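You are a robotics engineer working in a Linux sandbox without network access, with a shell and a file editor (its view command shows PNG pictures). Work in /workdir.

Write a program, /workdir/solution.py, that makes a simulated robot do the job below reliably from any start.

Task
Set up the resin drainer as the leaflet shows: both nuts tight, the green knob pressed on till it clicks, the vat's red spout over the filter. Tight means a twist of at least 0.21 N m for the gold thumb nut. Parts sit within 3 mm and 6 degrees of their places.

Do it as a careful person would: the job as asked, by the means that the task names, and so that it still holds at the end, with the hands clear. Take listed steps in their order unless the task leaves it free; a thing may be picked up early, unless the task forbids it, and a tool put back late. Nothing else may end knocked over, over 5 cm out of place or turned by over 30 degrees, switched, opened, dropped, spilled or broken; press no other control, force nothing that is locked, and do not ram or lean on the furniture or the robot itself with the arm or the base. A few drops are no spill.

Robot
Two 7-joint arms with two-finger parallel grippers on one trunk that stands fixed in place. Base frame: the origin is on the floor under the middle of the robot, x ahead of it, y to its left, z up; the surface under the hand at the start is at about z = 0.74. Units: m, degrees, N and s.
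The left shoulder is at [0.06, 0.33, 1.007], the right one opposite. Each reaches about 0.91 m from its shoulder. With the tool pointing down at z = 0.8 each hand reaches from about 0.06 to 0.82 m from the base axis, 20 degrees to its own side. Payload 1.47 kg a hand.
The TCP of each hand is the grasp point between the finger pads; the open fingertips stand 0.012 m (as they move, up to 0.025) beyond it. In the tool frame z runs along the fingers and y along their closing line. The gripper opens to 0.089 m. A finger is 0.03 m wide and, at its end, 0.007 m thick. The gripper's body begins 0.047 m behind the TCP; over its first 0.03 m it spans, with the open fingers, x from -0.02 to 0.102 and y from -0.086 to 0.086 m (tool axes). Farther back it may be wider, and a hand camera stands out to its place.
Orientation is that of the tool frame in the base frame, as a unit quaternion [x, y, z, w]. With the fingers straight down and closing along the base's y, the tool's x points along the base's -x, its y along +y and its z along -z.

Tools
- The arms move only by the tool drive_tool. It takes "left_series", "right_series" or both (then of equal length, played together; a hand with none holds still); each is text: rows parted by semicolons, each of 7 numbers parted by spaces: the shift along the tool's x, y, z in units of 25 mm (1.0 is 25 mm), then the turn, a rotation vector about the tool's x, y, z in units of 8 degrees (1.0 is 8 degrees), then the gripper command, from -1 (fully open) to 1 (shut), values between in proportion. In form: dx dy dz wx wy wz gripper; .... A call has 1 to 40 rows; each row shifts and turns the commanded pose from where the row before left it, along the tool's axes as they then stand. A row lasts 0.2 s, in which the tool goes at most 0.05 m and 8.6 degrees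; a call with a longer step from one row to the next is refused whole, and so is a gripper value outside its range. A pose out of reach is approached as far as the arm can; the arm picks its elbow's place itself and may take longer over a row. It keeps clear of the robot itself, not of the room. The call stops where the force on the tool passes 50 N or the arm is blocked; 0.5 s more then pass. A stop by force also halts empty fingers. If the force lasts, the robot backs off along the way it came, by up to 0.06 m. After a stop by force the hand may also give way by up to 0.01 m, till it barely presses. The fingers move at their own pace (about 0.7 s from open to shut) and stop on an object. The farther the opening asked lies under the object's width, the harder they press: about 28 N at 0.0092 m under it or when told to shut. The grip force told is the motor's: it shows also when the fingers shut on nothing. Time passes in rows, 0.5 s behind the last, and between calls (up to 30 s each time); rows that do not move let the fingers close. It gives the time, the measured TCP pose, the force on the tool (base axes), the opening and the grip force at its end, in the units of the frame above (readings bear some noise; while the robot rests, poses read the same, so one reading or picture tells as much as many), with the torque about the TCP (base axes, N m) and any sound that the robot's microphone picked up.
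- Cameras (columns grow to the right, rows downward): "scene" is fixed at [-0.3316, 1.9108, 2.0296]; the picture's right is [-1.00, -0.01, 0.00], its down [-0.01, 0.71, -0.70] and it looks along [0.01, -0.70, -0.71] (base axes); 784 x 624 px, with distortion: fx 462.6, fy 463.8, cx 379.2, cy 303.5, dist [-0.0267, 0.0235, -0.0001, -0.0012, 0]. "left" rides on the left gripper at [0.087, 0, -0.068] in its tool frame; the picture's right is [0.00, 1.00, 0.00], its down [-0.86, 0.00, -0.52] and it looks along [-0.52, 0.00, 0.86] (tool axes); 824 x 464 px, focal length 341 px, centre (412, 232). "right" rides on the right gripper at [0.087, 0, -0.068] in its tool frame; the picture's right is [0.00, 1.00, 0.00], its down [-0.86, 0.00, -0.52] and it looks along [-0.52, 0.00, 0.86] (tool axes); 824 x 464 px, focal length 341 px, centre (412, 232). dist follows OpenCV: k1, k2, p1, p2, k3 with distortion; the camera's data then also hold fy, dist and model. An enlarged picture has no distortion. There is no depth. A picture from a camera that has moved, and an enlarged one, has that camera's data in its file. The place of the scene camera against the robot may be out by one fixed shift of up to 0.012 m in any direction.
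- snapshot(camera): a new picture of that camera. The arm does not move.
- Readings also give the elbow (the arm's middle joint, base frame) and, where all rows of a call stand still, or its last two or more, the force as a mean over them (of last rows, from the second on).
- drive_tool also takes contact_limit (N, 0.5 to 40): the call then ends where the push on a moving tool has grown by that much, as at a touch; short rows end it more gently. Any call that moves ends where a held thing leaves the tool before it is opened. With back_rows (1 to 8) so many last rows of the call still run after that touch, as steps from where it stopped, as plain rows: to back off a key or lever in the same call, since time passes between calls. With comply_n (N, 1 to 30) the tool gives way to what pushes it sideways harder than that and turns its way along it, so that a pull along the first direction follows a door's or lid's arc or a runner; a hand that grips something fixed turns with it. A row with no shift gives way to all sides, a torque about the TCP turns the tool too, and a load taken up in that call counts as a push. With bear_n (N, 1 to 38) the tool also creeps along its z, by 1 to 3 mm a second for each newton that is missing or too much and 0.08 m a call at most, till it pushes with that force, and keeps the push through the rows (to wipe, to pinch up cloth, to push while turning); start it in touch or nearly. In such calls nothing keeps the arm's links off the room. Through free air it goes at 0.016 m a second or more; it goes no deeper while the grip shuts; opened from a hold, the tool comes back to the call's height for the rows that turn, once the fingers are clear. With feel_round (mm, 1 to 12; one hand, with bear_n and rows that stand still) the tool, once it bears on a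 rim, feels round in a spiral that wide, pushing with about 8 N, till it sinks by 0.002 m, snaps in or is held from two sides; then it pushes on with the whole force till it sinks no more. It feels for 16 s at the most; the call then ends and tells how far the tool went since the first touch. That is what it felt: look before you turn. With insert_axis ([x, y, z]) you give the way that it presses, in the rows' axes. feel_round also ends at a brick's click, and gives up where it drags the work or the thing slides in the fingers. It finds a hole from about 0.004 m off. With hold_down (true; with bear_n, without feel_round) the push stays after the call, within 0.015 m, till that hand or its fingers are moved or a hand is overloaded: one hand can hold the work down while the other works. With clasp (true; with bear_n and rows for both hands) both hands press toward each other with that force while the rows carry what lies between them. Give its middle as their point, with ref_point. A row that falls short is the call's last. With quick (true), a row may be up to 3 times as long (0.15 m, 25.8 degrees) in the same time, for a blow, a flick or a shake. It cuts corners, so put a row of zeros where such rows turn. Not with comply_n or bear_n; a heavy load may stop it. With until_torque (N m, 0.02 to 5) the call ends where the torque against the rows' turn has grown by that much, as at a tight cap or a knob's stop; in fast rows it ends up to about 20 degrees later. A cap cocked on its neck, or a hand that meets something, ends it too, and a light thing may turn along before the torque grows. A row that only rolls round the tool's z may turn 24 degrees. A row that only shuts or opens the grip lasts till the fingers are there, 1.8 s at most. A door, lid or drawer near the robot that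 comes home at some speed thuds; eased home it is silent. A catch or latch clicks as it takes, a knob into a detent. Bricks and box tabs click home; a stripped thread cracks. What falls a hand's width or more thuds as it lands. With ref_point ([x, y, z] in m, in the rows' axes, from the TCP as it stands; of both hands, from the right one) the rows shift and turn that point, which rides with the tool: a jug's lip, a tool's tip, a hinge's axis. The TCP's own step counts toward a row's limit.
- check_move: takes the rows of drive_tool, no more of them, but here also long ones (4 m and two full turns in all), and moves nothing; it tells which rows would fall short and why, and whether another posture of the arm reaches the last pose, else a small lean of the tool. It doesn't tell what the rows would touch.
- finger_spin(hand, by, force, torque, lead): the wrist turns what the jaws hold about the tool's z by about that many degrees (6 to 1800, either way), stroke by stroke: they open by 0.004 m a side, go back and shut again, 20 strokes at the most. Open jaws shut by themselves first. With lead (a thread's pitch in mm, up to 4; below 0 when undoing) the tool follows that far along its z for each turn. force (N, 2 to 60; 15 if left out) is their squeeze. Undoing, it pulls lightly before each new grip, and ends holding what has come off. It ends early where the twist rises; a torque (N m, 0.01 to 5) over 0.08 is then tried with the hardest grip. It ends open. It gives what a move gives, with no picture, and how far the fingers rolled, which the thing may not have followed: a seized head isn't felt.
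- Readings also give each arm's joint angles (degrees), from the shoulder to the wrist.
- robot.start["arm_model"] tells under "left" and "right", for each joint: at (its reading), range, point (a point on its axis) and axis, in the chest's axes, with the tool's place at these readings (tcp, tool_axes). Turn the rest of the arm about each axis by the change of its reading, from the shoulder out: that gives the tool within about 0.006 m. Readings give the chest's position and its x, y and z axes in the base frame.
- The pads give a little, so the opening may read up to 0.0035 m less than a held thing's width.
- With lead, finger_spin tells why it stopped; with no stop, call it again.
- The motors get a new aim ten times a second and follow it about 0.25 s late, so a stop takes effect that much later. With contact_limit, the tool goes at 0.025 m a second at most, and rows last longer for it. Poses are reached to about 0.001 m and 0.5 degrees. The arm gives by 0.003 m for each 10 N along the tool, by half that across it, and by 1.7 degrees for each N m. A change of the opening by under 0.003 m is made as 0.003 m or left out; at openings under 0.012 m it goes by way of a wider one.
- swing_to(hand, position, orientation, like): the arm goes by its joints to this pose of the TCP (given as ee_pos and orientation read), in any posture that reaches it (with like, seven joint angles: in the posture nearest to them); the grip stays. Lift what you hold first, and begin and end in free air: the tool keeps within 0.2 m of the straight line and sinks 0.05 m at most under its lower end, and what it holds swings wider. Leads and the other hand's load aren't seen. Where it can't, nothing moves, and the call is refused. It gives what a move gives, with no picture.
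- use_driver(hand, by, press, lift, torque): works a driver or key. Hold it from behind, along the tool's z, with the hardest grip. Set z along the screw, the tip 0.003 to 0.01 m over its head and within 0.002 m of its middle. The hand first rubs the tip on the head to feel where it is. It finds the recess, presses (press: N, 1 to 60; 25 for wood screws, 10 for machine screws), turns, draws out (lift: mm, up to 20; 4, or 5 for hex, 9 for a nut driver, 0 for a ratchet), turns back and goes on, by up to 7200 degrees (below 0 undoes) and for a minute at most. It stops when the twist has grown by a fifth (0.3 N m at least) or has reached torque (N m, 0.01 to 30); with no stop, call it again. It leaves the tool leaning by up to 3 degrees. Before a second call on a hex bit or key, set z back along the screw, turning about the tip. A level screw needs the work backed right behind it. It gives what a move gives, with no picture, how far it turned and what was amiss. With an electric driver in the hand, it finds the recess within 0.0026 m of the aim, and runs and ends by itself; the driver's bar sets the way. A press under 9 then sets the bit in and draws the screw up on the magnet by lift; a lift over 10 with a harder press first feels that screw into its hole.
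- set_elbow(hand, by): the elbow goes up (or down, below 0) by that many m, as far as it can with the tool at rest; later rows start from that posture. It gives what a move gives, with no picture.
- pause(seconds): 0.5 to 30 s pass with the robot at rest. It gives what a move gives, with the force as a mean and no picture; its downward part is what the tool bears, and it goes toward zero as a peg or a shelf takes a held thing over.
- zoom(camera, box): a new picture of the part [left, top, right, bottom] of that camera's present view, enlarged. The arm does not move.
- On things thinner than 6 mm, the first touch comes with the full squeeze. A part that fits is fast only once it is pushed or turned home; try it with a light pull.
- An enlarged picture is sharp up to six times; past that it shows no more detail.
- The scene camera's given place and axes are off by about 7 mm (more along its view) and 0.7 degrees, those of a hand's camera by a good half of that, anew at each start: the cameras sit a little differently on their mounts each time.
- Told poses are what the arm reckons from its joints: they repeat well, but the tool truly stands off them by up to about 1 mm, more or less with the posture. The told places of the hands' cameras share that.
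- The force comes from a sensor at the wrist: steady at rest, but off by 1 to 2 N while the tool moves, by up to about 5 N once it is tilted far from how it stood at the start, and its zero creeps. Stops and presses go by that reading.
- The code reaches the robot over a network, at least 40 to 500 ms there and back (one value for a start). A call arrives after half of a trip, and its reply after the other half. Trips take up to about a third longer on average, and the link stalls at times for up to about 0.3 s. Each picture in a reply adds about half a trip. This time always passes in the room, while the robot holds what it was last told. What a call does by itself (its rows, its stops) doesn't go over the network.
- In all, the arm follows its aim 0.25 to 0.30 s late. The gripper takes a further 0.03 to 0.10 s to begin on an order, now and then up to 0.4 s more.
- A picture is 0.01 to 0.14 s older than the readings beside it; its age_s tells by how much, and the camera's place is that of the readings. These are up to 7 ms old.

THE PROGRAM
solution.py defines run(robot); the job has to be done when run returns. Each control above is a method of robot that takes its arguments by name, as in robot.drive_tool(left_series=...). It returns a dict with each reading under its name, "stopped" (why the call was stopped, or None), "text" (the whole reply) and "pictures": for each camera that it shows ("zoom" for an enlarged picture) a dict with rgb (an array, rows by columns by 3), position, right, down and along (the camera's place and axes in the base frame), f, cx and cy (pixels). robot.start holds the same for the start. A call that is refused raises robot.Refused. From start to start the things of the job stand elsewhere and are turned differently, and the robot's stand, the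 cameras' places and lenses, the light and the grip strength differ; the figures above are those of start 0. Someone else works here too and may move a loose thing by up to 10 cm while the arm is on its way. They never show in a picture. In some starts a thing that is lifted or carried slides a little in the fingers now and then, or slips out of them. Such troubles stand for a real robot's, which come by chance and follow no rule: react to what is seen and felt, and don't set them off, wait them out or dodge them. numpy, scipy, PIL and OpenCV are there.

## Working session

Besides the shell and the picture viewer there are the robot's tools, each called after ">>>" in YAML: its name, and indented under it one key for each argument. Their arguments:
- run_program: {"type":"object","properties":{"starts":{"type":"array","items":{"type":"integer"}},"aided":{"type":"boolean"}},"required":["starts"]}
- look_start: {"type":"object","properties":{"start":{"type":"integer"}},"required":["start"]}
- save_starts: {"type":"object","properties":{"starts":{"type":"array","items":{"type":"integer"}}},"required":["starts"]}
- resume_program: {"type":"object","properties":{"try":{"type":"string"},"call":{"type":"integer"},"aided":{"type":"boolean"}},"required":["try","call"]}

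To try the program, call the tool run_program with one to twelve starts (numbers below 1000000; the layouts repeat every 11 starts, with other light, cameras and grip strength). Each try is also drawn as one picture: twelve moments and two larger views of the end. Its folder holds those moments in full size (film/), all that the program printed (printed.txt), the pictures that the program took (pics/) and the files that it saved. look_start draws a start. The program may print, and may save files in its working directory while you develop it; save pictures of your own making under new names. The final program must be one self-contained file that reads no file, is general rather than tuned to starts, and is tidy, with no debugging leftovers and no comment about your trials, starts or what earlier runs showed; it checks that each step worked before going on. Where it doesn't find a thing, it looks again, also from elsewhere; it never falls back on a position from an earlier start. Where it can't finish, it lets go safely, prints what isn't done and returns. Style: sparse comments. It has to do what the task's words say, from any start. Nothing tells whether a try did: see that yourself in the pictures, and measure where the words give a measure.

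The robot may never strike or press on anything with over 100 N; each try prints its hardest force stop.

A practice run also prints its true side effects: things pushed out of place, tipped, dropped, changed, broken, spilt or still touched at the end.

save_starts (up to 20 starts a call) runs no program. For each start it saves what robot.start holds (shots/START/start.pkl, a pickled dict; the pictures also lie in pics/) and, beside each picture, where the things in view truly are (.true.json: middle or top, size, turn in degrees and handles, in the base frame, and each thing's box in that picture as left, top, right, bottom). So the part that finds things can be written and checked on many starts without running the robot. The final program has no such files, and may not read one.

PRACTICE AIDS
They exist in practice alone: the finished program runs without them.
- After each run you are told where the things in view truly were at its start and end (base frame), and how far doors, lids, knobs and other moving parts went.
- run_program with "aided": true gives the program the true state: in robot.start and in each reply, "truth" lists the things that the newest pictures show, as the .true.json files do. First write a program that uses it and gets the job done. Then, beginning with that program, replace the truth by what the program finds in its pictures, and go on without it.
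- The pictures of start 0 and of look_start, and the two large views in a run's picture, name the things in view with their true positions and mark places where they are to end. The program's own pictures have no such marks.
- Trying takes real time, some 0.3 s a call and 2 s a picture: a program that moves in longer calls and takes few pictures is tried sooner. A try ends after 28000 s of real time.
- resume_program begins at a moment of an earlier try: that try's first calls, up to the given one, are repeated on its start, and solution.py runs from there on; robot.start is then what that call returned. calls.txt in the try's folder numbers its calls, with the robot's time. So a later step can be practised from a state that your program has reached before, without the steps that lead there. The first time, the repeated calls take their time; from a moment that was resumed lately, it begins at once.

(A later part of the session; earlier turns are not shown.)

```bash
cd /workdir; cat src/j_world.py src/k_tactics.py
```

```text
# ---------------------------------------------------------------- what stands where

SEARCH_ORDER = ("leaflet", "cradle", "base", "block", "vat", "post1", "post2", "scraper", "funnel", "knob", "cap",
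                "filter", "spindle", "roll", "bottle", "nut1", "nut2")
STEADY, REVERSIBLE = ("cap", "knob", "nut", "vat"), ("cap", "knob", "nut", "post", "spindle")
ASKEW, BENCH_WIDTH = 0.08, 1.25
IN_BLOCK = {"post": [mm(*at, 6) for at in BLOCK_HOLES], "scraper": [mm(104, -26, 6)]}


class World:
    """poses: the things that are not in a hand. on: what carries them. lost: where a missing thing last was.

    fallen: the kinds of part that were dropped. askew: whether a part leans or lies on something.
    unsure: whether a thing may lie the other way round."""

    def __init__(self):
        self.poses, self.on, self.lost, self.unsure, self.askew = {}, {}, {}, {}, {}
        self.placed, self.fallen = set(), set()
        self.low, self.high = np.array([0.22, -0.55]), np.array([1.015, 0.5])

    def room(self):
        """The bench, the walls behind and beside it, and space for what is not found yet."""
        solids = [box(840, 1700, 700, 740, (620, 0)), box(100, 2000, 0, 2000, (self.high[0] * 1000 + 50, 0)),
                  box(2000, 100, 0, 2000, (600, self.low[1] * 1000 - 50))]
        if "leaflet" not in self.poses:
            solids.append(box(300, 800, 700, 1020, (900, -400)))
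        if not self.poses:
            solids.append(box(820, 1500, 700, 950, (620, 0)))
        return solids + [(pose @ at, size) for name, pose in self.lost.items() if pose is not None
                         for at, size in part(name).solids]

    def bodies(self, *without):
        return [(part(name).mesh, pose) for name, pose in self.poses.items() if name not in without]

    def loose(self):
        return [name for name in self.poses if name in SEATS and name not in self.placed]

    def seat(self, name):
        parent = SEATS[name].parent
        return (self.poses[parent] if parent in self.placed or parent == "base" else self.seat(parent)) @ SEATS[name].at

    def entry(self, name):
        """The pose to lower a part to, so that it meets the mouth of its seat."""
        seat, depth = self.seat(name), SEATS[name].depth
        if name == "vat":
            return seat @ mm(0, 3.5)
        if name == "cradle":
            a, b = (apply(self.poses[post], STUD[None])[0] for post in ("post1", "post2"))
            return shift(*(a + b)[:2] / 2, seat[2, 3]) @ rot_z(np.degrees(np.arctan2(*(b - a)[1::-1])))
        if kind(name) == "nut":
            return shift(*apply(self.poses["post" + name[-1]], STUD[None])[0, :2], seat[2, 3] + THREAD)
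        return shift(*(seat @ shift(0, 0, depth))[:2, 3], seat[2, 3]) @ rot_z(heading(self.poses["base"]))

    def under(self, name):
        """What a part rests on, from the base up."""
        if name == "base":
            return []
        posts = ["post1", "post2"] if name == "cradle" else ["post" + name[-1]] if kind(name) == "nut" else []
        return self.under(SEATS[name].parent)[:1 if kind(name) in ("nut", "vat") else 3] + [SEATS[name].parent] + posts

    def sits(self, name):
        off = inverse(self.seat(name)) @ self.poses[name]
        highest, steepest = 0.0035 + THREAD * (kind(name) == "nut"), 2.4 if kind(name) == "post" else 6
        return np.linalg.norm(off[:2, 3]) < 0.005 and -0.004 < off[2, 3] < highest and lean(off) < steepest

    def move(self, name, pose):
        change = pose @ inverse(self.poses[name])
        for rider in [rider for rider, carrier in self.on.items() if carrier == name]:
            self.move(rider, change @ self.poses[rider])
        self.poses[name] = pose

    def take(self, name):
        for table in (self.on, self.unsure, self.askew):
            table.pop(name, None)
        self.placed.discard(name)
        return self.poses.pop(name, None)

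    def lose(self, name, pose):
        for rider in [rider for rider, carrier in self.on.items() if carrier == name]:
            self.lose(rider, self.poses[rider])
        self.take(name)
        self.lost[name] = pose

    def drop(self, name, pose):
        self.lose(name, pose)
        self.fallen.add(kind(name))

    def swap(self, a, b):
        for table in (self.poses, self.on, self.lost, self.unsure, self.askew):
            table.update({{a: b, b: a}[name]: table.pop(name) for name in {a, b} if name in table})

    def measure_bench(self, views):
        green = cv2.morphologyEx((Ballot(views, ("bench",), {}).level(BENCH) > 0.3).astype(np.uint8),
                                 cv2.MORPH_OPEN, np.ones((3, 3), np.uint8))
        labels, stats = cv2.connectedComponentsWithStats(green)[1:3]
        top = labels == 1 + stats[1:, cv2.CC_STAT_AREA].argmax()
        rows, columns = np.flatnonzero(top.sum(1) > 30), np.flatnonzero(top.sum(0) > 30)
        self.low, self.high = (CORNER + np.array([rows[k], columns[k]]) * CELL for k in (0, -1))
        self.high[1] = min(self.high[1], self.low[1] + BENCH_WIDTH)

    def judge(self, guess, views):
        """How well the fitted thing explains the pictures: about 1 if it is there, under 0.5 if not."""
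        others = self.bodies(guess.name)
        own, bench, seen = tint(guess.name, guess.pose, views, others)
        if kind(guess.name) == "post":
            return (guess.support() + 0.2 - bench * (0.2 if lean(guess.pose) > 10 else 0.1)) * min(1.0, seen / 16)
        score = (guess.support() + 0.2) * min(1.0, 0.3 + 1.4 * own) * (1 - bench) * min(1.0, seen / 12)
        return score * (0.75 + 0.25 * spout_shows(guess.pose, views, others)) if guess.name == "vat" else score

    def overlaps(self, name, pose, among):
        """Whether the thing would reach into a wall, or into one of the things among."""
        balls = skin_balls(name, pose)[:, None]
        if balls[..., 0].max() > self.high[0] + 0.03 or balls[..., 1].min() < self.low[1] - 0.03:
            return True
        return any((Obstacle(part(known).solids, self.poses[known]).gaps(balls) < -0.005).mean() > 0.1 for known in among)

    def borne(self, name, pose):
        """Whether the part, lying so, would rest on the bench or touch a known thing."""
        balls = skin_balls(name, pose)[None]
        gaps = [Obstacle(part(known).solids, at).gaps(balls)[0] for known, at in self.poses.items()]
        return span(name, pose)[0] > BENCH - 0.002 and min(span(name, pose)[0] - BENCH, *gaps) < 0.006

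    def taken(self, name, pose):
        return any(kind(known) == kind(name) and apart(at, pose) < 0.015 for known, at in self.poses.items())

    def guesses(self, name, views, near, anyhow):
        """Groups of places to try a thing at, the likeliest first: (what would carry it, handicap, guesses)."""
        thing, last = part(name), self.lost.get(name)
        parent = SEATS[name].parent if name in SEATS else None
        if last is not None and (parent in self.placed or parent == "base" and parent in self.poses):
            seats = shift(0, 0, np.linspace(0, THREAD, 3 if kind(name) == "nut" else 1)) @ self.seat(name)
            yield parent, 0.0, [Guess(name, seat, (2, 2, 2, 1.5, 1.5, 2), seat) for seat in seats]
        if kind(name) in IN_BLOCK and "block" in self.poses:
            places = [self.poses["block"] @ turn @ at for turn in rot_z([0, 180]) for at in IN_BLOCK[kind(name)]]
            yield "block", 0.0, [Guess(name, pose, (1.5, 1.5, 0, 1.5, 1.5, 2), pose) for pose in places]
        cells = CORNER + np.stack(np.mgrid[:CELLS[0], :CELLS[1]], -1) * CELL
        allowed = ((cells > self.low) & (cells < self.high - 0.01)).all(2)
        if near is not None:
            allowed &= np.linalg.norm(cells - near[:2], axis=2) < 0.16
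        ballot, slack = Ballot(views, thing.colours, self.poses, kind(name) == "post"), max(6, 90 * thing.mesh.radius)
        for k, rest in enumerate(thing.rests):
            places = [pose for score, pose in ballot.candidates(name, rest, allowed, 8) if score > 0.07]
            if last is not None and np.allclose(last[2], (shift(0, 0, BENCH) @ rest)[2], atol=0.001):
                places.insert(0, last)
            if name == "vat" or kind(name) == "post" and k == 0:
                places = [pose @ rot_z(turn) for pose in places[:4] for turn in ((0, 180) if name == "vat" else (0, 22, 45, 67))]
            handicap = 0.03 if anyhow or kind(name) in self.fallen else 0.3 if kind(name) in STEADY else 0.06
            yield None, handicap * (k > 0), [Guess(name, pose, (slack, slack, 0, 0, 0, 4), shift(*middle(name, pose)))
                                             for pose in places if not self.overlaps(name, pose, self.poses)]
        if anyhow and parent and allowed.any():
            yield None, ASKEW, self.tumble(name, views, ballot.tumbles(name, cells[allowed], 10) + [last] * (last is not None))

    def tumble(self, name, views, places):
        """A guess for a part that may lie anyhow, if any: the best fit from the places and from poses round the best."""
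        mesh, rng, found = part(name).mesh, np.random.default_rng(0), []
        arms = [np.linalg.norm(np.cross(mesh.points - mesh.middle, axis), axis=1).max() for axis in (X, Y, Z)]
        slack = np.concatenate([[3, 3, 3], np.degrees(0.003 / np.array(arms))])
        twins = [known for known in self.poses if kind(known) == kind(name)]
        places = places + [flipped(name, pose) for pose in places if kind(name) in REVERSIBLE]
        for count in range(len(places) + 30):
            if count < len(places):
                guess = Guess(name, places[count], slack, places[count] @ shift(*mesh.middle))
            elif found and found[0][0] < 1.05:
                guess = Guess(name, found[0][1], slack, found[0][1] @ shift(*mesh.middle))
                guess.nudge(rng.normal(size=6) * rng.uniform(0.5, 2.5))
                guess.moved[:] = 0
            else:
                break
            pose = fit(guess, views, self.bodies(), 0.004).pose
            if self.borne(name, pose) and not self.overlaps(name, pose, twins):
                found = sorted(found + [(self.judge(guess, views), pose)], key=lambda entry: -entry[0])
        return [Guess(name, pose, slack / 2, pose @ shift(*mesh.middle)) for _, pose in found[:1]]

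    def find(self, name, views, near=None, enough=0.6, anyhow=False):
        """Look for a thing anywhere on the bench, or round near; with anyhow, also askew. Notes its pose if found."""
        self.take(name)
        best, found, others = enough, None, self.bodies()
        tumbled = anyhow or kind(name) in self.fallen
        for carrier, handicap, group in self.guesses(name, views, near, anyhow):
            for guess in group:
                if best < 0.97 or anyhow:
                    score = self.judge(fit(guess, views, others, 0.004), views) - handicap
                    if name == "spindle" and carrier and "roll" in self.lost:
                        cover = fit(Guess("roll", self.seat("roll"), SEATS["roll"].play), views, others)
                        if self.judge(cover, views) > max(score, 0.85):
                            score, guess.pose = self.judge(cover, views) + 0.1, self.seat(name)
                    if score > best and not (carrier and self.taken(name, guess.pose)):
                        best, found = score, (guess.pose, carrier, handicap == ASKEW)
            if best > (0.97 if tumbled else 0.85) and not anyhow:
                break
        if not found:
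            return 0.0
        self.poses[name], self.on[name], self.askew[name] = found
        self.lost.pop(name, None)
        self.unsure[name] = (tumbled or lean(found[0]) > 10) and kind(name) in REVERSIBLE and not self.on[name]
        self.turn_round(name, views)
        if self.on[name] not in (None, "block") and self.sits(name):
            self.placed.add(name)
        return best

    def turn_round(self, name, views):
        """Check which way round a part lies that has tumbled. Tells whether it was taken the wrong way."""
        pose = self.poses[name]
        if not self.unsure.get(name) or span(name, flipped(name, pose))[0] < BENCH - 0.003:
            return False
        same, turned = (fit(Guess(name, at, (3, 3, 0, 0, 0, 2), shift(*middle(name, at))), views, self.bodies(name))
                        for at in (pose, flipped(name, pose)))
        if turned.evidence() > same.evidence() + 4:
            self.poses[name] = turned.pose
        return self.poses[name] is not pose

    def follow(self, name, views, keep=False):
        """Find a thing anew that may have left its place, and tell whether it has.

        With keep, it stays where it was unless it is seen better elsewhere."""
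        old, carrier = self.poses[name], self.on.get(name)
        stays = Guess(name, old, (0, 0, 0, 0, 0, 0))
        stays.trace(views, self.bodies(name))
        score = self.judge(stays, views)
        if self.find(name, views, middle(name, old), max(0.8, score + 0.05)):
            new, self.poses[name] = self.poses[name], old
            moved = not alike_within(name, old, new, 0.006)
            self.move(name, new if moved else old)
            return moved
        if keep or score > 0.75:
            self.poses[name], self.on[name] = old, carrier
            return False
        self.lose(name, old)
        return True

    def refit(self, name, views, slack=None):
        """Fit a known thing anew. Tells how well it fits: 0 if it is not there, None if too little of it shows."""
        pose, others = self.poses[name], self.bodies(name)
        if name in self.placed:
            pose = pose if slack or kind(name) in ("nut", "knob") else self.seat(name)
            guess = Guess(name, pose, slack or SEATS[name].play, pose)
        elif self.on.get(name) == "block":
            guess = Guess(name, pose, slack or (1, 1, 0, 1, 1, 1.5), pose)
        else:
            turn = min(4.0, 0.15 / part(name).mesh.radius)
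            guess = Guess(name, pose, slack or (2.5, 2.5, 0, 0, 0, turn), shift(*middle(name, pose)))
        fit(guess, views, others)
        own, bench, seen = tint(name, guess.pose, views, others)
        if sum(len(outline.local) for outline in guess.outlines) < 25:
            return None
        support = guess.support()
        coloured = seen < 8 or kind(name) == "post" or (bench < 0.35 and (own > 0.25 or support > 0.7))
        if support < 0.33 or not coloured:
            return 0.0
        if support > 0.5 or name not in self.placed:
            self.move(name, guess.pose)
        return support

    def gone(self, name, views):
        """Whether neither its colour nor its outline shows where the thing should be."""
        pose, others = self.poses[name], self.bodies(name)
        own, bench, seen = tint(name, pose, views, others)
        if seen < 15 or not (own < 0.1 if name in BRIGHT else kind(name) != "post" and bench > 0.5):
            return False
        return bench > 0.7 or fit(Guess(name, pose, (0.7, 0.7, 0.3, 0, 0, 0)), views, others).support() < 0.6

    @staticmethod
    def finger_guess(views):
        """The open fingers, which stand out where the brightest of several pictures is taken."""
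        first, brightest = views[0], np.max([view.rgb for view in views], axis=(0, 3))
        dark = np.percentile(brightest[380:], 15)
        flat = np.clip((brightest - dark) * 2 + 120, 120, 220).astype(np.uint8)
        view = View(dict(first.picture, rgb=np.dstack([flat] * 3)), first.lens, first.tool, WIDEST, first.arm[:0])
        view.screens = []
        scattered = [mm(*at) for at in itertools.product((0, -10, 10), (0, -10, 10), range(-24, 25, 8))]
        for slack, starts in ((5, scattered), (3, [mm()]), (0.5, [mm()])):
            guess = max((fit(Guess("fingers", view.tool @ start, (slack, slack, slack, 0, 0, 0), view.tool), [view], [], 0.003)
                         for start in starts), key=Guess.evidence)
            view.lens.mount = inverse(view.told) @ view.tool @ inverse(guess.pose) @ view.camera
        guess = Guess("fingers", view.tool, (0.15, 0.15, 0.15, 0, 0, 0), view.tool)
        guess.trace([view], [])
        return guess

    def calibrate(self, views, fingers, names):
        """Fit a camera's mount to its own fingers and to the things that it saw from several sides."""
        guesses = [Guess(name, self.poses[name], (6, 6, 0, 0, 0, 2)) for name in names]
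        for guess, view in itertools.product(guesses, views):
            alone = fit(Guess(guess.name, guess.pose, (7, 7, 0, 0, 0, 2)), [view], self.bodies(guess.name), 0.004)
            if alone.support() > 0.6 and len(alone.outlines[0].local) > 60:
                alone.outlines[0].pins = view.project(alone.outlines[0].world)[0]
                guess.outlines += alone.outlines
        settle(guesses + [fingers], (0.03, 0.012, 0.006), [views[0].lens])
        for reaches in ((0.003, 0.003), (0.002, 0.002, 0.0015)):
            for guess in guesses:
                guess.trace(views, self.bodies(guess.name))
            settle(guesses + [fingers], reaches, [views[0].lens])

    def survey(self, views):
        groups = [[view for view in views if view.lens is lens] for lens in {view.lens: 0 for view in views}]
        fingers = [self.finger_guess(group) for group in groups]
        self.measure_bench(views)
        for names, enough in ((SEARCH_ORDER[:5], 0.3), (SEARCH_ORDER, 0.6)):
            for name in names:
                self.find(name, views, enough=0.3 if name == "leaflet" else enough)
            for group, guess in zip(groups, fingers):
                self.calibrate(group, guess, [name for name in SEARCH_ORDER[1:5] if name in self.poses])
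        self.lost = {name: None for name in SEARCH_ORDER[1:] if name not in self.poses}
        for name in self.loose():
            if lean(self.poses[name]) > 10:
                self.lose(name, self.poses[name])
# ---------------------------------------------------------------- which hand, which grip, by way of where

STEPS = (("cap", "scraper"), ("bottle", "spindle"), ("funnel", "roll"), ("filter", "knob"), ("post1", "post2"),
         ("cradle",), ("nut1", "nut2"), ("vat",))
ORDER = [name for step in STEPS for name in step]
HOVER, HOLE = 0.04, 0.028
YAWS = np.arange(0, 360, 15.0)


class Transfer:
    """One hand takes a part by one grip and brings it to a goal."""

    def __init__(self, name, pick, put, goal, cost):
        self.name, self.pick, self.put, self.goal, self.cost = name, pick, put, goal, cost
        self.blockers = pick.blockers | put.blockers


def cheapest(options):
    return min((option for option in options if option), key=lambda option: option.cost, default=None)


class Tactics:
    def __init__(self, rig, world):
        self.rig, self.world, self.shunned, self.parked, self.blocked = rig, world, {}, {}, []

    def planner(self, hand, poses=None):
        poses = self.world.poses if poses is None else poses
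        return Planner(self.rig, hand, self.world.room(), poses, self.parked.get(other(hand)))

    def choose_parking(self):
        for hand, side in zip(HANDS, (1, -1)):
            poses = np.concatenate([shift(x, side * y, 1.16) @ hand_down(YAWS) for x, y in ((0.27, 0.4), (0.33, 0.34))])
            way = self.planner(hand).way(poses, Stroke(), Stroke(), travel=0.2, costs=np.repeat([0, 0.6], len(YAWS)))
            self.parked[hand] = way.joints if way else self.rig.joints(hand)

    def pick(self, planner, name, pose, grip, movable=()):
        load, touched = skin_balls(name, inverse(grip.pose)), planner.touching(name, pose, 0.002)
        sunk = SEATS[name].depth if SEATS[name].parent in touched else HOLE if "block" in touched else 0.01
        lift, way = Stroke(Z * (sunk + HOVER), 0, grip.width, load), None
        for come in (Stroke(back=0.07, opening=grip.wide, around=grip),
                     Stroke(Z * 0.065, 0.015, grip.wide, around=grip, cost=0.3)):
            if not way or way.cost > 1.5:
                way = cheapest([way, planner.way(alike(name, pose) @ grip.pose, come, lift, name, touched, movable)])
        if way:
            way.grip = grip
            way.cost += grip.cost + self.shunned.get((kind(name), planner.hand, grip), 0)
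        return way

    def put(self, planner, name, in_hand, grip, goals, depth, movable=()):
        come, way = Stroke(Z * (depth + HOVER), 0, grip.width, skin_balls(name, in_hand)), None
        touched = planner.touching(name, goals[0], 0.004) if depth else []
        for go in (Stroke(back=0.06, opening=grip.loose, around=grip),
                   Stroke(Z * 0.055, 0.005, grip.loose, around=grip, cost=0.3)):
            if not way or way.cost > 1.5:
                way = cheapest([way, planner.way(goals @ inverse(in_hand), come, go, name, touched, movable)])
        return way

    def transfer(self, name, poses, goals, depth, movable, picks=None, limit=np.inf):
        """The cheapest transfer of a part, among things that stand at poses, to one of the goals."""
        picks, best = {} if picks is None else picks, None
        rest = {known: pose for known, pose in poses.items() if known != name}
        planners = {hand: (self.planner(hand, poses), self.planner(hand, rest)) for hand in HANDS}
        for grip in sorted(part(name).grips, key=lambda grip: grip.cost):
            for hand, (before, after) in planners.items():
                if grip.cost + 0.4 > limit:
                    return best
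                if (hand, grip) not in picks:
                    picks[hand, grip] = self.pick(before, name, poses[name], grip, movable)
                pick = picks[hand, grip]
                if pick and pick.cost + 0.2 < limit:
                    after.now = pick.joints
                    put = self.put(after, name, inverse(grip.pose), grip, goals, depth, movable)
                    if put and pick.cost + put.cost < limit:
                        best = Transfer(name, pick, put, goals[put.index], pick.cost + put.cost)
                        limit = best.cost
        return best

    def future(self, name):
        """How things will stand when it is the part's turn, and which of them will still be loose."""
        before = [earlier for earlier in ORDER[:ORDER.index(name)] if earlier not in self.world.placed]
        poses = {**self.world.poses, **{earlier: self.world.seat(earlier) for earlier in before}}
        return poses, [loose for loose in self.world.loose() if loose not in before and loose != name]

    def to_seat(self, name, pose=None, limit=np.inf):
        poses, movable = self.future(name)
        poses[name] = poses[name] if pose is None else pose
        return self.transfer(name, poses, alike(name, self.world.seat(name)), SEATS[name].depth, movable, None, limit)

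    def reachable(self, name, poses, movable):
        planners = [self.planner(hand, poses) for hand in HANDS]
        movable = [loose for loose in movable if loose != name]
        return any(self.pick(planner, name, poses[name], grip, movable) for grip in part(name).grips for planner in planners)

    def press(self, top):
        """A way to bring the tips of the shut fingers down on a point."""
        tilts = np.array(MILD)
        tips = [Grip(0, 0, tilt, beyond=15 / np.tan(np.radians(abs(tilt) or 90))).pose for tilt in tilts]
        poses = np.concatenate([shift(*top[:3, 3]) @ rot_z(YAWS) @ pose for pose in tips])
        stroke, costs = Stroke(Z * 0.04, 0.0, 0.0), np.repeat(np.abs(tilts) / 15, len(YAWS))
        return cheapest(self.planner(hand).way(poses, stroke, stroke, "knob", ["roll", "spindle"], costs=costs)
                        for hand in HANDS)

    def wrench(self, name):
        """A way to take hold of a nut, and the angle that the hand can then turn it clockwise."""
        seat, best = self.world.seat(name), (np.inf, None, 0)
        for grip in part(name).grips[:len(MILD)]:
            for hand in HANDS:
                if grip.cost + 0.8 < best[0]:
                    way, sweep = self.planner(hand, {**self.world.poses, name: seat}).sweep(shift(*seat[:3, 3]), grip, name)
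                    if way and way.cost + grip.cost + 300 / sweep < best[0]:
                        way.grip, best = grip, (way.cost + grip.cost + 300 / sweep, way, sweep)
        return best[1:]

    def shove(self, name):
        """A way for the shut fingers to push a part that can't be gripped to where it has more room."""
        world, pose, ways = self.world, self.world.poses[name], []
        planners, skin = [self.planner(hand) for hand in HANDS], skin_balls(name, pose)
        tips = np.array([mm(0, side) @ rot_z(turn) @ Grip(0, 0, tilt, beyond=0).pose
                         for side in (0, 8, -8) for turn in (0, 90, 180, 270) for tilt in (0, 25, -25)])
        for yaw in np.degrees(np.arctan2(pose[1, 2], pose[0, 2])) + YAWS[::2]:
            ahead = shift(*middle(name, pose)) @ rot_z(yaw)
            come, push = Stroke(Z * 0.08, opening=0.0), Stroke(ahead[:3, 0] * 0.06, opening=0.0)
            path = (skin + np.linspace(0, 1, 6)[:, None, None] * [*push.world, 0]).reshape(-1, 1, 4)
            gaps = np.min(list(planners[0].gaps(path, [name, "room"]).values()), axis=0).reshape(6, -1)
            end = (ahead[:3, 3] + push.world)[:2]
            if gaps.min() < min(gaps[0].min(), 0) - 0.002 or min(*end - world.low, *world.high - end) < 0.07:
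                continue
            x, y, z = apply(inverse(ahead), skin[:, :3]).T
            poses = ahead @ shift(x[np.abs(y) < 0.025].min() - 0.021, 0, max(z.min() + 0.004, -0.015)) @ tips
            costs = np.where(planners[0].hand_gaps(poses, come, None, ())[name] < 0, np.inf, 0) - 200 * gaps[-1].mean()
            costs += np.linalg.norm(tips[:, :2, 3], axis=1) * 50 + np.abs(tips[:, 1, 1])
            ways += [planner.way(poses, come, push, name, costs=costs) for planner in planners]
        return cheapest(ways)

    def spots(self, name, near, count=7):
        """Free places on the bench, best first."""
        world = self.world
        grid = np.mgrid[0.29:0.72:0.02, -0.44:0.45:0.02].reshape(2, -1).T
        gap = np.minimum(grid[:, 0] - world.low[0] + 0.04, grid[:, 1] - world.low[1] - 0.03)
        for known, pose in world.poses.items():
            if known != name:
                points = apply(pose, part(known).skin)
                room = np.linalg.norm(grid[:, None] - points[:, :2], axis=2) - 0.15 * (points[:, 2] - BENCH)
                gap = np.minimum(gap, room.min(1) - 0.03 * (known == "base"))
        for spot in self.blocked:
            gap = np.minimum(gap, np.linalg.norm(grid - spot, axis=1) - 0.05)
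        gap -= 0.8 * part(name).mesh.radius
        score = np.minimum(gap, 0.08) - 0.1 * np.abs(grid[:, 0] - 0.42) - 0.04 * np.linalg.norm(grid - near[:2], axis=1)
        score[gap < 0.0] = -np.inf
        while count and np.isfinite(score.max()):
            spot, count = grid[score.argmax()], count - 1
            score[np.linalg.norm(grid - spot, axis=1) < 0.09] = -np.inf
            yield spot

    @staticmethod
    def resting(name, spot, rest):
        """The poses in which the part may lie so on that spot."""
        poses = shift(*spot, BENCH) @ rot_z(YAWS) @ shift(*-middle(name, rest)[:2]) @ rest
        return poses if abs(rest[2, 2]) > 0.99 else np.concatenate([alike(name, pose)[::2] for pose in poses[::2]])

    def to_spot(self, name, fixed=(), limit=np.inf):
        """The cheapest transfer to a free place from which the part can go on to its seat, failing that to any."""
        world, picks, best, tried, halfway = self.world, {}, None, 0, []
        movable = [loose for loose in world.loose() if loose != name and loose not in fixed]
        for rest in part(name).rests[name == "scraper":]:
            for spot in self.spots(name, middle(name, world.poses[name])):
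                first = self.transfer(name, world.poses, self.resting(name, spot, rest), 0, movable, picks, limit - 1)
                second = first and self.to_seat(name, first.goal, limit - first.cost)
                if second:
                    first.cost += second.cost
                    best, limit, tried = first, first.cost, tried + 1
                elif first:
                    first.cost += lean(rest) / 30
                    halfway.append(first)
                if tried >= 2 or (best and best.cost < 4):
                    return best
            if best:
                return best
        return cheapest(halfway) if np.isinf(limit) else None

    def viewpoint(self, point, seen_from, distance):
        """A way to bring a camera to where it sees the point, from another side than before."""
        poses = np.concatenate([hand_down(YAWS[::2], pitch) for pitch in (10, -10, -25, -40, -55)])
        poses = shift(*point) @ poses @ shift(*-(EYE + GAZE * distance))
        eyes = apply(poses, EYE[None])[:, 0]
        rays = point + (eyes - point)[:, None] * np.linspace(0.15, 1, 16)[:, None]
        rays = np.concatenate([rays, np.full(rays.shape[:2] + (1,), 0.004)], 2)
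        costs = np.where(poses[:, 2, 3] < BENCH + distance - 0.12, np.inf, 1.5 * (1 - unit(eyes - point)[:, 2]))
        for eye in seen_from:
            costs += 3 * np.maximum(0, unit(eyes - point) @ unit(eye - point) - 0.6)
        ways = []
        for hand in HANDS:
            planner = self.planner(hand)
            hidden = np.min(list(planner.gaps(rays, ["room"]).values()), axis=0, initial=1) < 0
            ways.append(planner.way(poses, Stroke(), Stroke(), costs=costs + 2 * hidden))
        return cheapest(ways)
```

```bash
cd /workdir; cat src/l_worker.py
```

```text
# ---------------------------------------------------------------- looking, taking and putting

SURVEY = (("left", (0.44, 0.36, 1.10), (0,), -15), ("right", (0.40, -0.25, 1.10), (0,), -15),
          ("right", (0.60, -0.38, 1.10), (90, -90), -25), ("right", (0.74, -0.17, 1.11), (180,), -35),
          ("right", (0.36, -0.33, 1.12), (120, 150, 180, 210, 240), 0), ("left", (0.60, 0.10, 1.10), (90, -90), -25),
          ("left", (0.77, 0.30, 1.10), (180,), -38))
# The cradle goes down with one end higher, so that its holes find their studs one at a time.
TIPPED = mm(-92) @ rot_y(-1.7) @ mm(92)
SQUEEZE = {"roll": 0.009, "post": 0.0105}
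# These are held by a rim that is too short for the pads to square.
RIMMED = ("funnel", "filter")


class Hold:
    """A part in a hand, and where it came from.

    Its pose in the tool frame is kept as first gripped, as gripped since it last slid, and as last seen.
    caution: how clearly a picture has to show a slide."""

    def __init__(self, name, hand, grip, pose, opening, origin, carrier):
        self.name, self.hand, self.grip, self.caution = name, hand, grip, 1.0
        self.first = self.gripped = self.pose = pose
        self.opening, self.origin, self.carrier = opening, origin, carrier
        self.down = unit(-(origin @ inverse(pose))[2, :3] * [1, 0, 1])
        self.tries, self.met, self.doubted, self.unsure = 0, [], False, False

    def pinches(self, pose):
        """Whether the pads would still touch the part at this pose in the tool frame."""
        pads = np.mgrid[-0.015:0.015:7j, -1:1:2j, -0.04:0:9j, 0:0:1j].reshape(4, -1).T
        pads = pads * [1, self.opening / 2, 1, 1] + [0, 0, fingertip(self.opening), 0]
        return Obstacle(part(self.name).solids, pose).gaps(pads[None])[0] < 0.002


class Worker:
    def __init__(self, robot):
        self.rig, self.world, self.held = Rig(robot), World(), None
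        self.tactics, self.sweeps, self.vain = Tactics(self.rig, self.world), 0, {}

    def travel(self, hand, joints, opening=None, park=True):
        rig = self.rig
        if park:
            self.park(other(hand))
        if opening is not None and opening < rig.asked[hand]:
            rig.jaws(hand, opening)
        load = skin_balls(self.held.name, self.held.pose) if self.held and self.held.hand == hand else None
        route = Planner(rig, hand, self.world.room(), self.world.poses).route(joints, rig.opening(hand), load)
        if route is None:
            if rig.tool(hand)[2, 3] < BENCH + 0.15:
                rig.drive(hand, shift(0, 0, 0.06) @ rig.tool(hand), speed=0.05, contact_limit=6)
            raise Trouble(f"there is no free route for the {hand} arm")
        for posture in route:
            try:
                rig.swing(hand, posture)
            finally:
                self.feel()
        if opening is not None and opening > rig.asked[hand]:
            rig.jaws(hand, opening)

    def park(self, hand):
        parked = self.tactics.parked.get(hand)
        if parked is not None and np.abs(self.rig.joints(hand) - parked)[:6].max() > 8:
            parked[6] = np.clip(self.rig.joints(hand)[6], parked[6] - 20, parked[6] + 20).clip(-150, 150)
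            self.travel(hand, parked, park=False)

    def sweep(self):
        """Pictures of the whole bench from above, from other places each time."""
        views, rng = [], np.random.default_rng(self.sweeps)
        spread, self.sweeps = min(self.sweeps, 1), self.sweeps + 1
        for hand, place, yaws, pitch in SURVEY:
            place, yaws = place + spread * rng.uniform(-0.07, 0.05, 3) * [1, 1, 0], np.add(yaws, spread * rng.uniform(-35, 35))
            planner = Planner(self.rig, hand, self.world.room(), self.world.poses, self.tactics.parked.get(other(hand)))
            way = planner.way(shift(*place) @ hand_down(yaws, pitch), Stroke(), Stroke())
            if way:
                attempt(self.travel, hand, way.joints, WIDEST)
                views.append(self.rig.snapshot(hand))
        return views

    def survey(self):
        first = [self.rig.view(hand, self.rig.state["pictures"][hand]) for hand in HANDS]
        self.world.survey(first + self.sweep())
        self.tactics.choose_parking()

    def views_round(self, point, distance):
        """Pictures of a place from three sides."""
        views = []
        for _ in range(3):
            way = self.tactics.viewpoint(point, [view.camera[:3, 3] for view in views], distance)
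            if way:
                attempt(self.travel, way.hand, way.joints, WIDEST)
                views.append(self.rig.snapshot(way.hand))
        return views

    def search(self, name):
        """Look for a missing thing round where it was, then everywhere, and look closely at what is found."""
        world, last, views = self.world, self.world.lost[name], []
        enough = max(0.6, 0.82 - 0.06 * self.vain.get(name, 0))
        for near in [None] if last is None else [middle(name, last), None]:
            views += self.sweep() if near is None else self.views_round(np.array([*near[:2], near[2] / 2 + BENCH / 2]), 0.33)
            if "base" in world.poses and world.refit("base", views) == 0:
                world.follow("base", views, keep=True)
            if views and world.find(name, views, near, 0.4, anyhow=True):
                spot = middle(name, world.poses[name])
                world.lose(name, world.poses[name])
                close = self.views_round(spot, 0.23 + part(name).mesh.radius / 2)
                if world.find(name, close if len(close) > 2 else close + views, spot, enough, anyhow=True):
                    return
                views, world.lost[name] = views + close, last
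        self.vain[name] = self.vain.get(name, 0) + 1
        raise Trouble(f"the {kind(name)} is nowhere to be seen")

    def picture(self, hand, close=None, felt=0.0):
        """A picture, and an enlarged one round close if that is given, with the held part fitted in them."""
        views = [self.rig.snapshot(hand)]
        if close is not None:
            views.append(self.rig.zoom(hand, close, 0.045))
        if self.held:
            self.fit_held(views, felt)
            for view in views:
                view.screens.append((part(self.held.name).mesh, view.tool @ self.held.pose))
        return views

    def fit_held(self, views, felt=0.0):
        """Follow the part in the fingers, where it may have slid down or turned. felt: how much too early it touched."""
        held, others, tool = self.held, self.world.bodies(), views[0].tool
        pads, known = tool @ shift(0, 0, 0.012), edge_mask(views[0], others)
        skew = 3 if held.name in RIMMED and lean(held.origin) > 10 else 1
        snug, loose = (0.7, 0.3, 0.25, 0.4, 1.0, 0.4), (3, 0.5, 3, skew, 6, skew / 2)
        mesh = squashed_roll(round(1000 * self.rig.opening(held.hand) + 0.5)) if held.name == "roll" else None

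        def fitted(pose, slack=snug, seen=views[:1]):
            return fit(Guess(held.name, tool @ pose, slack, pads, mesh), seen, others)

        down = unit(-tool[2, :3] * [1, 0, 1])
        ways = [down] if down @ held.down > 0.98 else [down, unit(down + held.down), held.down]
        lower = [shift(*way * drop) @ held.pose for way in ways for drop in np.arange(0.003, 0.048, 0.0025)]
        stays = max(fitted(pose).evidence(known) for pose in (held.pose, held.gripped))
        changes = [(1.0, fitted(pose, (0.8, 0.2, 0.8, 0.2, 0.7, 0.2))) for pose in lower if held.pinches(pose)]
        changes += [(1.8, fitted(held.pose, (2, 0.6, 2, 0.2, 0.4, 0.2)))]
        changes += [(3.5 if turn else 1.8, fitted(mm(z=12) @ rot_y(turn) @ mm(z=-12) @ held.pose, loose))
                    for turn in (0, 15, -15, 30, -30)]
        changes += [(0.0, fitted(shift(*down * felt) @ held.pose))] if felt > 0.005 else []
        changes = [(doubt, guess) for doubt, guess in changes if guess.support() > 0.4 + 0.1 * doubt]
        merits = [guess.evidence(known) - held.caution * doubt * (7 + 0.08 * abs(stays)) for doubt, guess in changes]
        if max(merits, default=stays) > stays:
            held.gripped = inverse(tool) @ changes[np.argmax(merits)][1].pose
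        held.pose, held.down = inverse(tool) @ fitted(held.gripped, seen=views).pose, down

    def look(self, hand, *names, around=False, close=None):
        """Bring the named things up to date, and with around also check the others that are in view."""
        world, views = self.world, self.picture(hand, close)
        changed = []
        for name in dict.fromkeys([*names, *(world.poses if around else ())]):
            if name not in world.poses or name == "leaflet":
                continue
            near = np.linalg.norm(middle(name, world.poses[name]) - views[0].tool[:3, 3]) < 0.15 + part(name).mesh.radius
            support = world.refit(name, views) if name in names or near and name not in world.placed else None
            if not support and world.gone(name, views):
                doubt = 2
            elif name in names and name not in world.placed and support is not None:
                doubt = 2 if not support else 1 if support < 0.55 else 0
            else:
                doubt = 0
            if doubt and name in world.placed:
                world.lose(name, world.poses[name])
                changed.append(name)
            elif world.follow(name, views, keep=doubt < 2) if doubt else name in names and world.turn_round(name, views):
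                changed.append(name)
        if changed:
            raise Moved(f"the {kind(changed[0])} is not where it was")
        return views

    def feel(self):
        """Check that the held part is still between the fingers."""
        held = self.held
        if held and self.rig.opening(held.hand) < (held.opening + self.rig.asked[held.hand]) / 2:
            self.abandon()
            raise Moved(f"the {kind(held.name)} has slipped out of the fingers")

    def abandon(self):
        """Open the jaws and rise clear of a part that will have to be looked for."""
        held, rig, pose = self.held, self.rig, self.here()
        low, high = span(held.name, pose)
        self.world.drop(held.name, shift(0, 0, BENCH - low) @ pose)
        self.held = None
        rig.jaws(held.hand, held.grip.wide)
        tool = rig.tool(held.hand)
        rig.drive(held.hand, shift(0, 0, high + 0.05 - tool[2, 3]) @ tool, speed=0.06, contact_limit=8)

    def reach(self, name, way):
        """Bring the open fingers round a part, aiming anew from each picture."""
        rig, world, hand = self.rig, self.world, way.hand
        offset = inverse(world.poses[name]) @ way.pose
        self.travel(hand, way.joints, way.come.opening)
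        start = rig.tool(hand)
        try:
            for share in (0.4, 0.0):
                self.look(hand, name, around=share > 0)
                goal = way.come.poses(world.poses[name] @ offset, share)
                if rig.drive(hand, goal, speed=0.025, contact_limit=6)["stopped"]:
                    world.follow(name, self.picture(hand))
                    raise Trouble(f"the fingers met something on their way to the {kind(name)}")
            self.look(hand, name)
            if apart(rig.tool(hand), world.poses[name] @ offset) > 0.0018:
                rig.drive(hand, world.poses[name] @ offset, speed=0.02, contact_limit=6)
        except Trouble:
            rig.drive(hand, start, contact_limit=15)
            raise
        return start

    def shove(self, name, way):
        rig, world = self.rig, self.world
        self.travel(way.hand, way.joints, 0.0)
        self.look(way.hand, name)
        if not rig.drive(way.hand, way.pose, speed=0.025, contact_limit=4)["stopped"]:
            rig.drive(way.hand, way.go.poses(way.pose, 1), speed=0.02, contact_limit=5)
        tool = shift(*-0.2 * way.go.world) @ rig.tool(way.hand)
        world.move(name, shift(*(tool - way.pose)[:2, 3], 0) @ world.poses[name])
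        rig.drive(way.hand, tool, way.come.poses(tool, 1), speed=0.025, contact_limit=8)

    def pick(self, name, way):
        rig, world, hand, grip = self.rig, self.world, way.hand, way.grip
        start = self.reach(name, way)
        rig.jaws(hand, max(0.0, grip.width - SQUEEZE.get(kind(name), 0.015)))
        if not (-0.007 if name == "roll" else -0.004) < rig.opening(hand) - grip.width < 0.003:
            rig.jaws(hand, grip.wide)
            rig.drive(hand, start, contact_limit=15)
            world.follow(name, self.picture(hand))
            raise Trouble(f"the fingers did not close properly on the {kind(name)}")
        tool, carrier, unsure = rig.tool(hand), world.on.get(name), world.unsure.get(name)
        origin = world.take(name)
        in_hand = inverse(tool) @ origin
        self.held = Hold(name, hand, grip, centred(name, in_hand, grip), rig.opening(hand), origin, carrier)
        self.held.unsure, lifted = unsure, way.go.poses(tool, 1) @ self.held.pose
        self.carry(lifted, speed=0.04)
        self.picture(hand)
        if self.height(lifted) < -0.008:
            self.carry(shift(0, 0, -self.height(lifted)) @ self.here(), speed=0.04, contact_limit=8)

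    def here(self):
        return self.rig.tool(self.held.hand) @ self.held.pose

    def height(self, goal):
        """How far the held part is above a goal."""
        return self.here()[2, 3] - goal[2, 3]

    def carry(self, *goals, **options):
        """Move the held part straight through the poses."""
        if np.linalg.norm(turn_between(self.here(), goals[0])) > np.radians(14):
            raise Moved(f"the {kind(self.held.name)} has turned in the fingers")
        stopped = self.rig.drive(self.held.hand, *(goals @ inverse(self.held.pose)), **options)["stopped"]
        self.feel()
        return stopped

    def lower(self, goal, depth, limit=4):
        """Down past the rim and on till the part rests. Tells how far above the goal it is then."""
        if not (depth and self.carry(shift(0, 0, depth - 0.005) @ goal, speed=0.008, contact_limit=limit)):
            if self.height(goal) < 0.016 or not self.carry(shift(0, 0, 0.006) @ goal, speed=0.02, contact_limit=limit):
                self.carry(shift(0, 0, -0.03) @ goal, speed=0.012, contact_limit=limit)
        return self.height(goal)

    def hover(self, goals, depth):
        """Bring the held part over one of the goals. Tells the way and which goal it is."""
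        held = self.held
        way = self.tactics.put(self.tactics.planner(held.hand), held.name, held.pose, held.grip, goals, depth)
        if not way:
            raise Trouble(f"the {kind(held.name)} can't be put there as it is held")
        self.travel(held.hand, way.joints)
        return way

    def release(self, way):
        held, rig = self.held, self.rig
        self.world.poses[held.name] = self.here()
        self.held = None
        rig.jaws(held.hand, held.grip.loose)
        rig.drive(held.hand, way.go.poses(rig.tool(held.hand), 1), speed=0.06)

    def set_down(self, goals, depth=0.0):
        """Put the held part on the bench, or back into the block."""
        held, world = self.held, self.world
        way = self.hover(goals, depth)
        goal = goals[way.index]
        self.look(held.hand, around=True)
        if not self.carry(shift(0, 0, depth + 0.005) @ goal, speed=0.025, contact_limit=4) or self.height(goal) < depth + 0.008:
            self.lower(goal, depth)
        if self.height(goal) > 0.005:
            self.picture(held.hand, felt=self.height(goal))
        height = self.height(goal)
        if height > 0.005:
            if not depth and any(abs(height - earlier) < 0.004 for earlier in held.met):
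                return self.abandon()
            held.met.append(height)
            self.tactics.blocked.append(middle(held.name, goal)[:2])
            self.carry(shift(0, 0, depth + HOVER) @ self.here(), speed=0.04)
            raise Trouble(f"the {kind(held.name)} met something as it was set down")
        self.release(way)
        world.poses[held.name] = goal if depth else shift(0, 0, BENCH - span(held.name, goal)[0]) @ goal
        world.on[held.name], world.unsure[held.name] = "block" if depth else None, held.unsure
        if held.doubted or 10 < lean(goal) < 170:
            world.drop(held.name, world.poses[held.name])
        else:
            self.look(held.hand, held.name)

    def put_away(self):
        """Free the hand after a mishap."""
        held, world = self.held, self.world
        options = [(alike(held.name, held.origin), SEATS[held.name].depth)] * (held.carrier == "block" and not held.met)
        near = self.rig.tool(held.hand)[:3, 3]
        options += [(mm(z=gap) @ self.tactics.resting(held.name, spot, rest), 0.0) for gap in (0, 4, 8)
                    for rest in part(held.name).rests[held.name == "scraper":] for spot in self.tactics.spots(held.name, near)]
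        for goals, depth in options:
            if self.tactics.put(self.tactics.planner(held.hand), held.name, held.pose, held.grip, goals, depth):
                return self.set_down(goals, depth)
        raise Trouble(f"there is no place to set the {kind(held.name)} down")

    def insert(self):
        """Put the held part into its seat, and let go only once it is all the way in."""
        held, world, misses = self.held, self.world, []
        name, hand = held.name, held.hand
        depth = SEATS[name].depth - THREAD * (kind(name) == "nut")
        held.tries += 1
        way = self.hover(alike(name, world.entry(name)), depth)
        for caution in (1, 0.2, 5, 1, 0.2, 1):
            if caution > 1 and alike_within(name, held.first, held.gripped, 0.012):
                held.pose = held.gripped = held.first
            held.caution = caution
            goal = self.aim(way.index, depth) @ (TIPPED if name == "cradle" else np.eye(4))
            inside = self.feel_in(goal, depth, misses)
            # Only a nut that is upside down slips over the thread.
            upside_down = inside and kind(name) == "nut" and self.height(goal) < 0.001 - THREAD
            if upside_down:
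                resting = shift(0, 0, -self.height(world.seat(name))) @ flipped(name, self.here())
                held.pose = held.gripped = inverse(self.rig.tool(hand)) @ resting
            elif inside:
                break
            self.carry(shift(0, 0, depth + HOVER - self.height(goal)) @ self.here(), speed=0.03)
            if upside_down:
                held.tries, held.unsure = 2, False
                raise Trouble("the nut is upside down")
        else:
            held.tries, held.doubted = 2, True
            for below in {"post1", "post2"} if name == "cradle" else {SEATS[name].parent} - {"base"}:
                world.lose(below, world.poses[below])
            raise Trouble(f"the {kind(name)} does not go into its place")
        if name in ("cradle", "vat"):
            self.carry(self.here() @ (mm(0, -7) if name == "vat" else inverse(TIPPED)), speed=0.008, contact_limit=2.5)
        self.release(way)
        world.poses[name] = world.entry(name) if kind(name) == "nut" else alike(name, world.seat(name))[way.index]
        world.placed.add(name)
        world.on[name] = SEATS[name].parent
        self.confirm(hand, name)

    def aim(self, index, depth):
        """Come down to just over the seat, picture by picture. Tells the pose to lower the part to."""
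        held, world = self.held, self.world
        name, under = held.name, world.under(held.name)

        def goal():
            return alike(name, world.entry(name))[index]

        def close():
            return None if name in ("cradle", "vat") else goal()[:3, 3] + Z * depth

        self.look(held.hand, *under, around=True, close=close() if kind(name) in ("roll", "knob", "nut") else None)
        for _ in range(3):
            stopped = self.carry(shift(0, 0, depth + 0.007) @ goal(), speed=0.025, contact_limit=4)
            views = self.picture(held.hand, close(), felt=(self.height(goal()) - depth) * bool(stopped))
            for below in under[-2:] if name == "cradle" else under[-1:]:
                world.refit(below, views, (0.7, 0.7, 0, 0, 0, 0.1))
            if np.linalg.norm((self.here() - goal())[:2, 3]) < 0.003:
                break
            self.carry(shift(0, 0, depth + HOVER) @ goal(), speed=0.04)
        return goal()

    def feel_in(self, goal, depth, misses):
        """Touch down at one likely place after another till the part goes in. Tells whether it did."""
        held, height, leeway = self.held, depth, np.clip(depth / 4, 0.003, 0.009)
        for _ in range(7):
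            tried = [(tool @ held.pose - goal)[:3, 3] for tool in misses]
            aim = shift(*next_try([at[:2] for at in tried if abs(at[2] - height) < 0.003]), 0) @ goal
            clear = max(self.height(goal), height + 0.002)
            self.carry(shift(0, 0, clear - self.height(goal)) @ self.here(), shift(0, 0, clear) @ aim,
                       speed=0.02, contact_limit=6)
            height = self.lower(aim, min(depth, clear))
            if 0.002 < height < 0.6 * depth:
                height = self.lower(aim, 0, 9)
            if height < leeway:
                self.picture(held.hand)
                off = inverse(goal) @ self.here()
                return -0.028 < off[2, 3] < leeway + 0.001 and np.linalg.norm(off[:2, 3]) < 0.008 and lean(off) < 8
            misses.append(self.rig.tool(held.hand))
        return False

    def confirm(self, hand, name):
        """See that a part which was let go sits where it belongs."""
        world = self.world
        views = self.look(hand, *world.under(name), around=True)
        support = world.refit(name, views, (2, 2, 2, 1.5, 1.5, 2)) or 0
        if support < (0.75 if kind(name) == "post" else 0.5) or not world.sits(name):
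            world.drop(name, world.poses[name])
            raise Moved(f"the {kind(name)} is not seen to sit right")


def next_try(misses):
    """The likeliest place of a seat's mouth, round where it is seen, given the places where it is not."""
    spots = np.mgrid[-20:21, -20:21].reshape(2, -1).T * 0.00025
    odds = 1 / (1 + (spots ** 2).sum(1) / 0.0025 ** 2) ** 2
    for miss in misses:
        odds *= 1 - 0.9 * np.exp(-((spots - miss) ** 2).sum(1) / 0.00085 ** 2)
    return spots[odds.argmax()]


def centred(name, in_hand, grip):
    """The part's pose in the tool frame once the pads have squared and centred it."""
    pads = np.array([0, 0, fingertip(grip.width) - 0.012])
    if name in RIMMED:
        on_axis = apply(inverse(in_hand), pads[None]) * Z
        return shift(0, -apply(in_hand, on_axis)[0, 1], 0) @ in_hand
    ideal = inverse(alike(name, np.eye(4)) @ grip.pose)
    ideal = ideal[np.argmax([np.trace(pose[:3, :3].T @ in_hand[:3, :3]) for pose in ideal])]
    x, _, z = apply(in_hand @ inverse(ideal), pads[None])[0]
    about_y = np.degrees(turn_between(np.eye(4), in_hand @ inverse(ideal))[1])
    return shift(x, 0, z) @ rot_y(about_y) @ shift(*-pads) @ inverse(grip.pose)
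```

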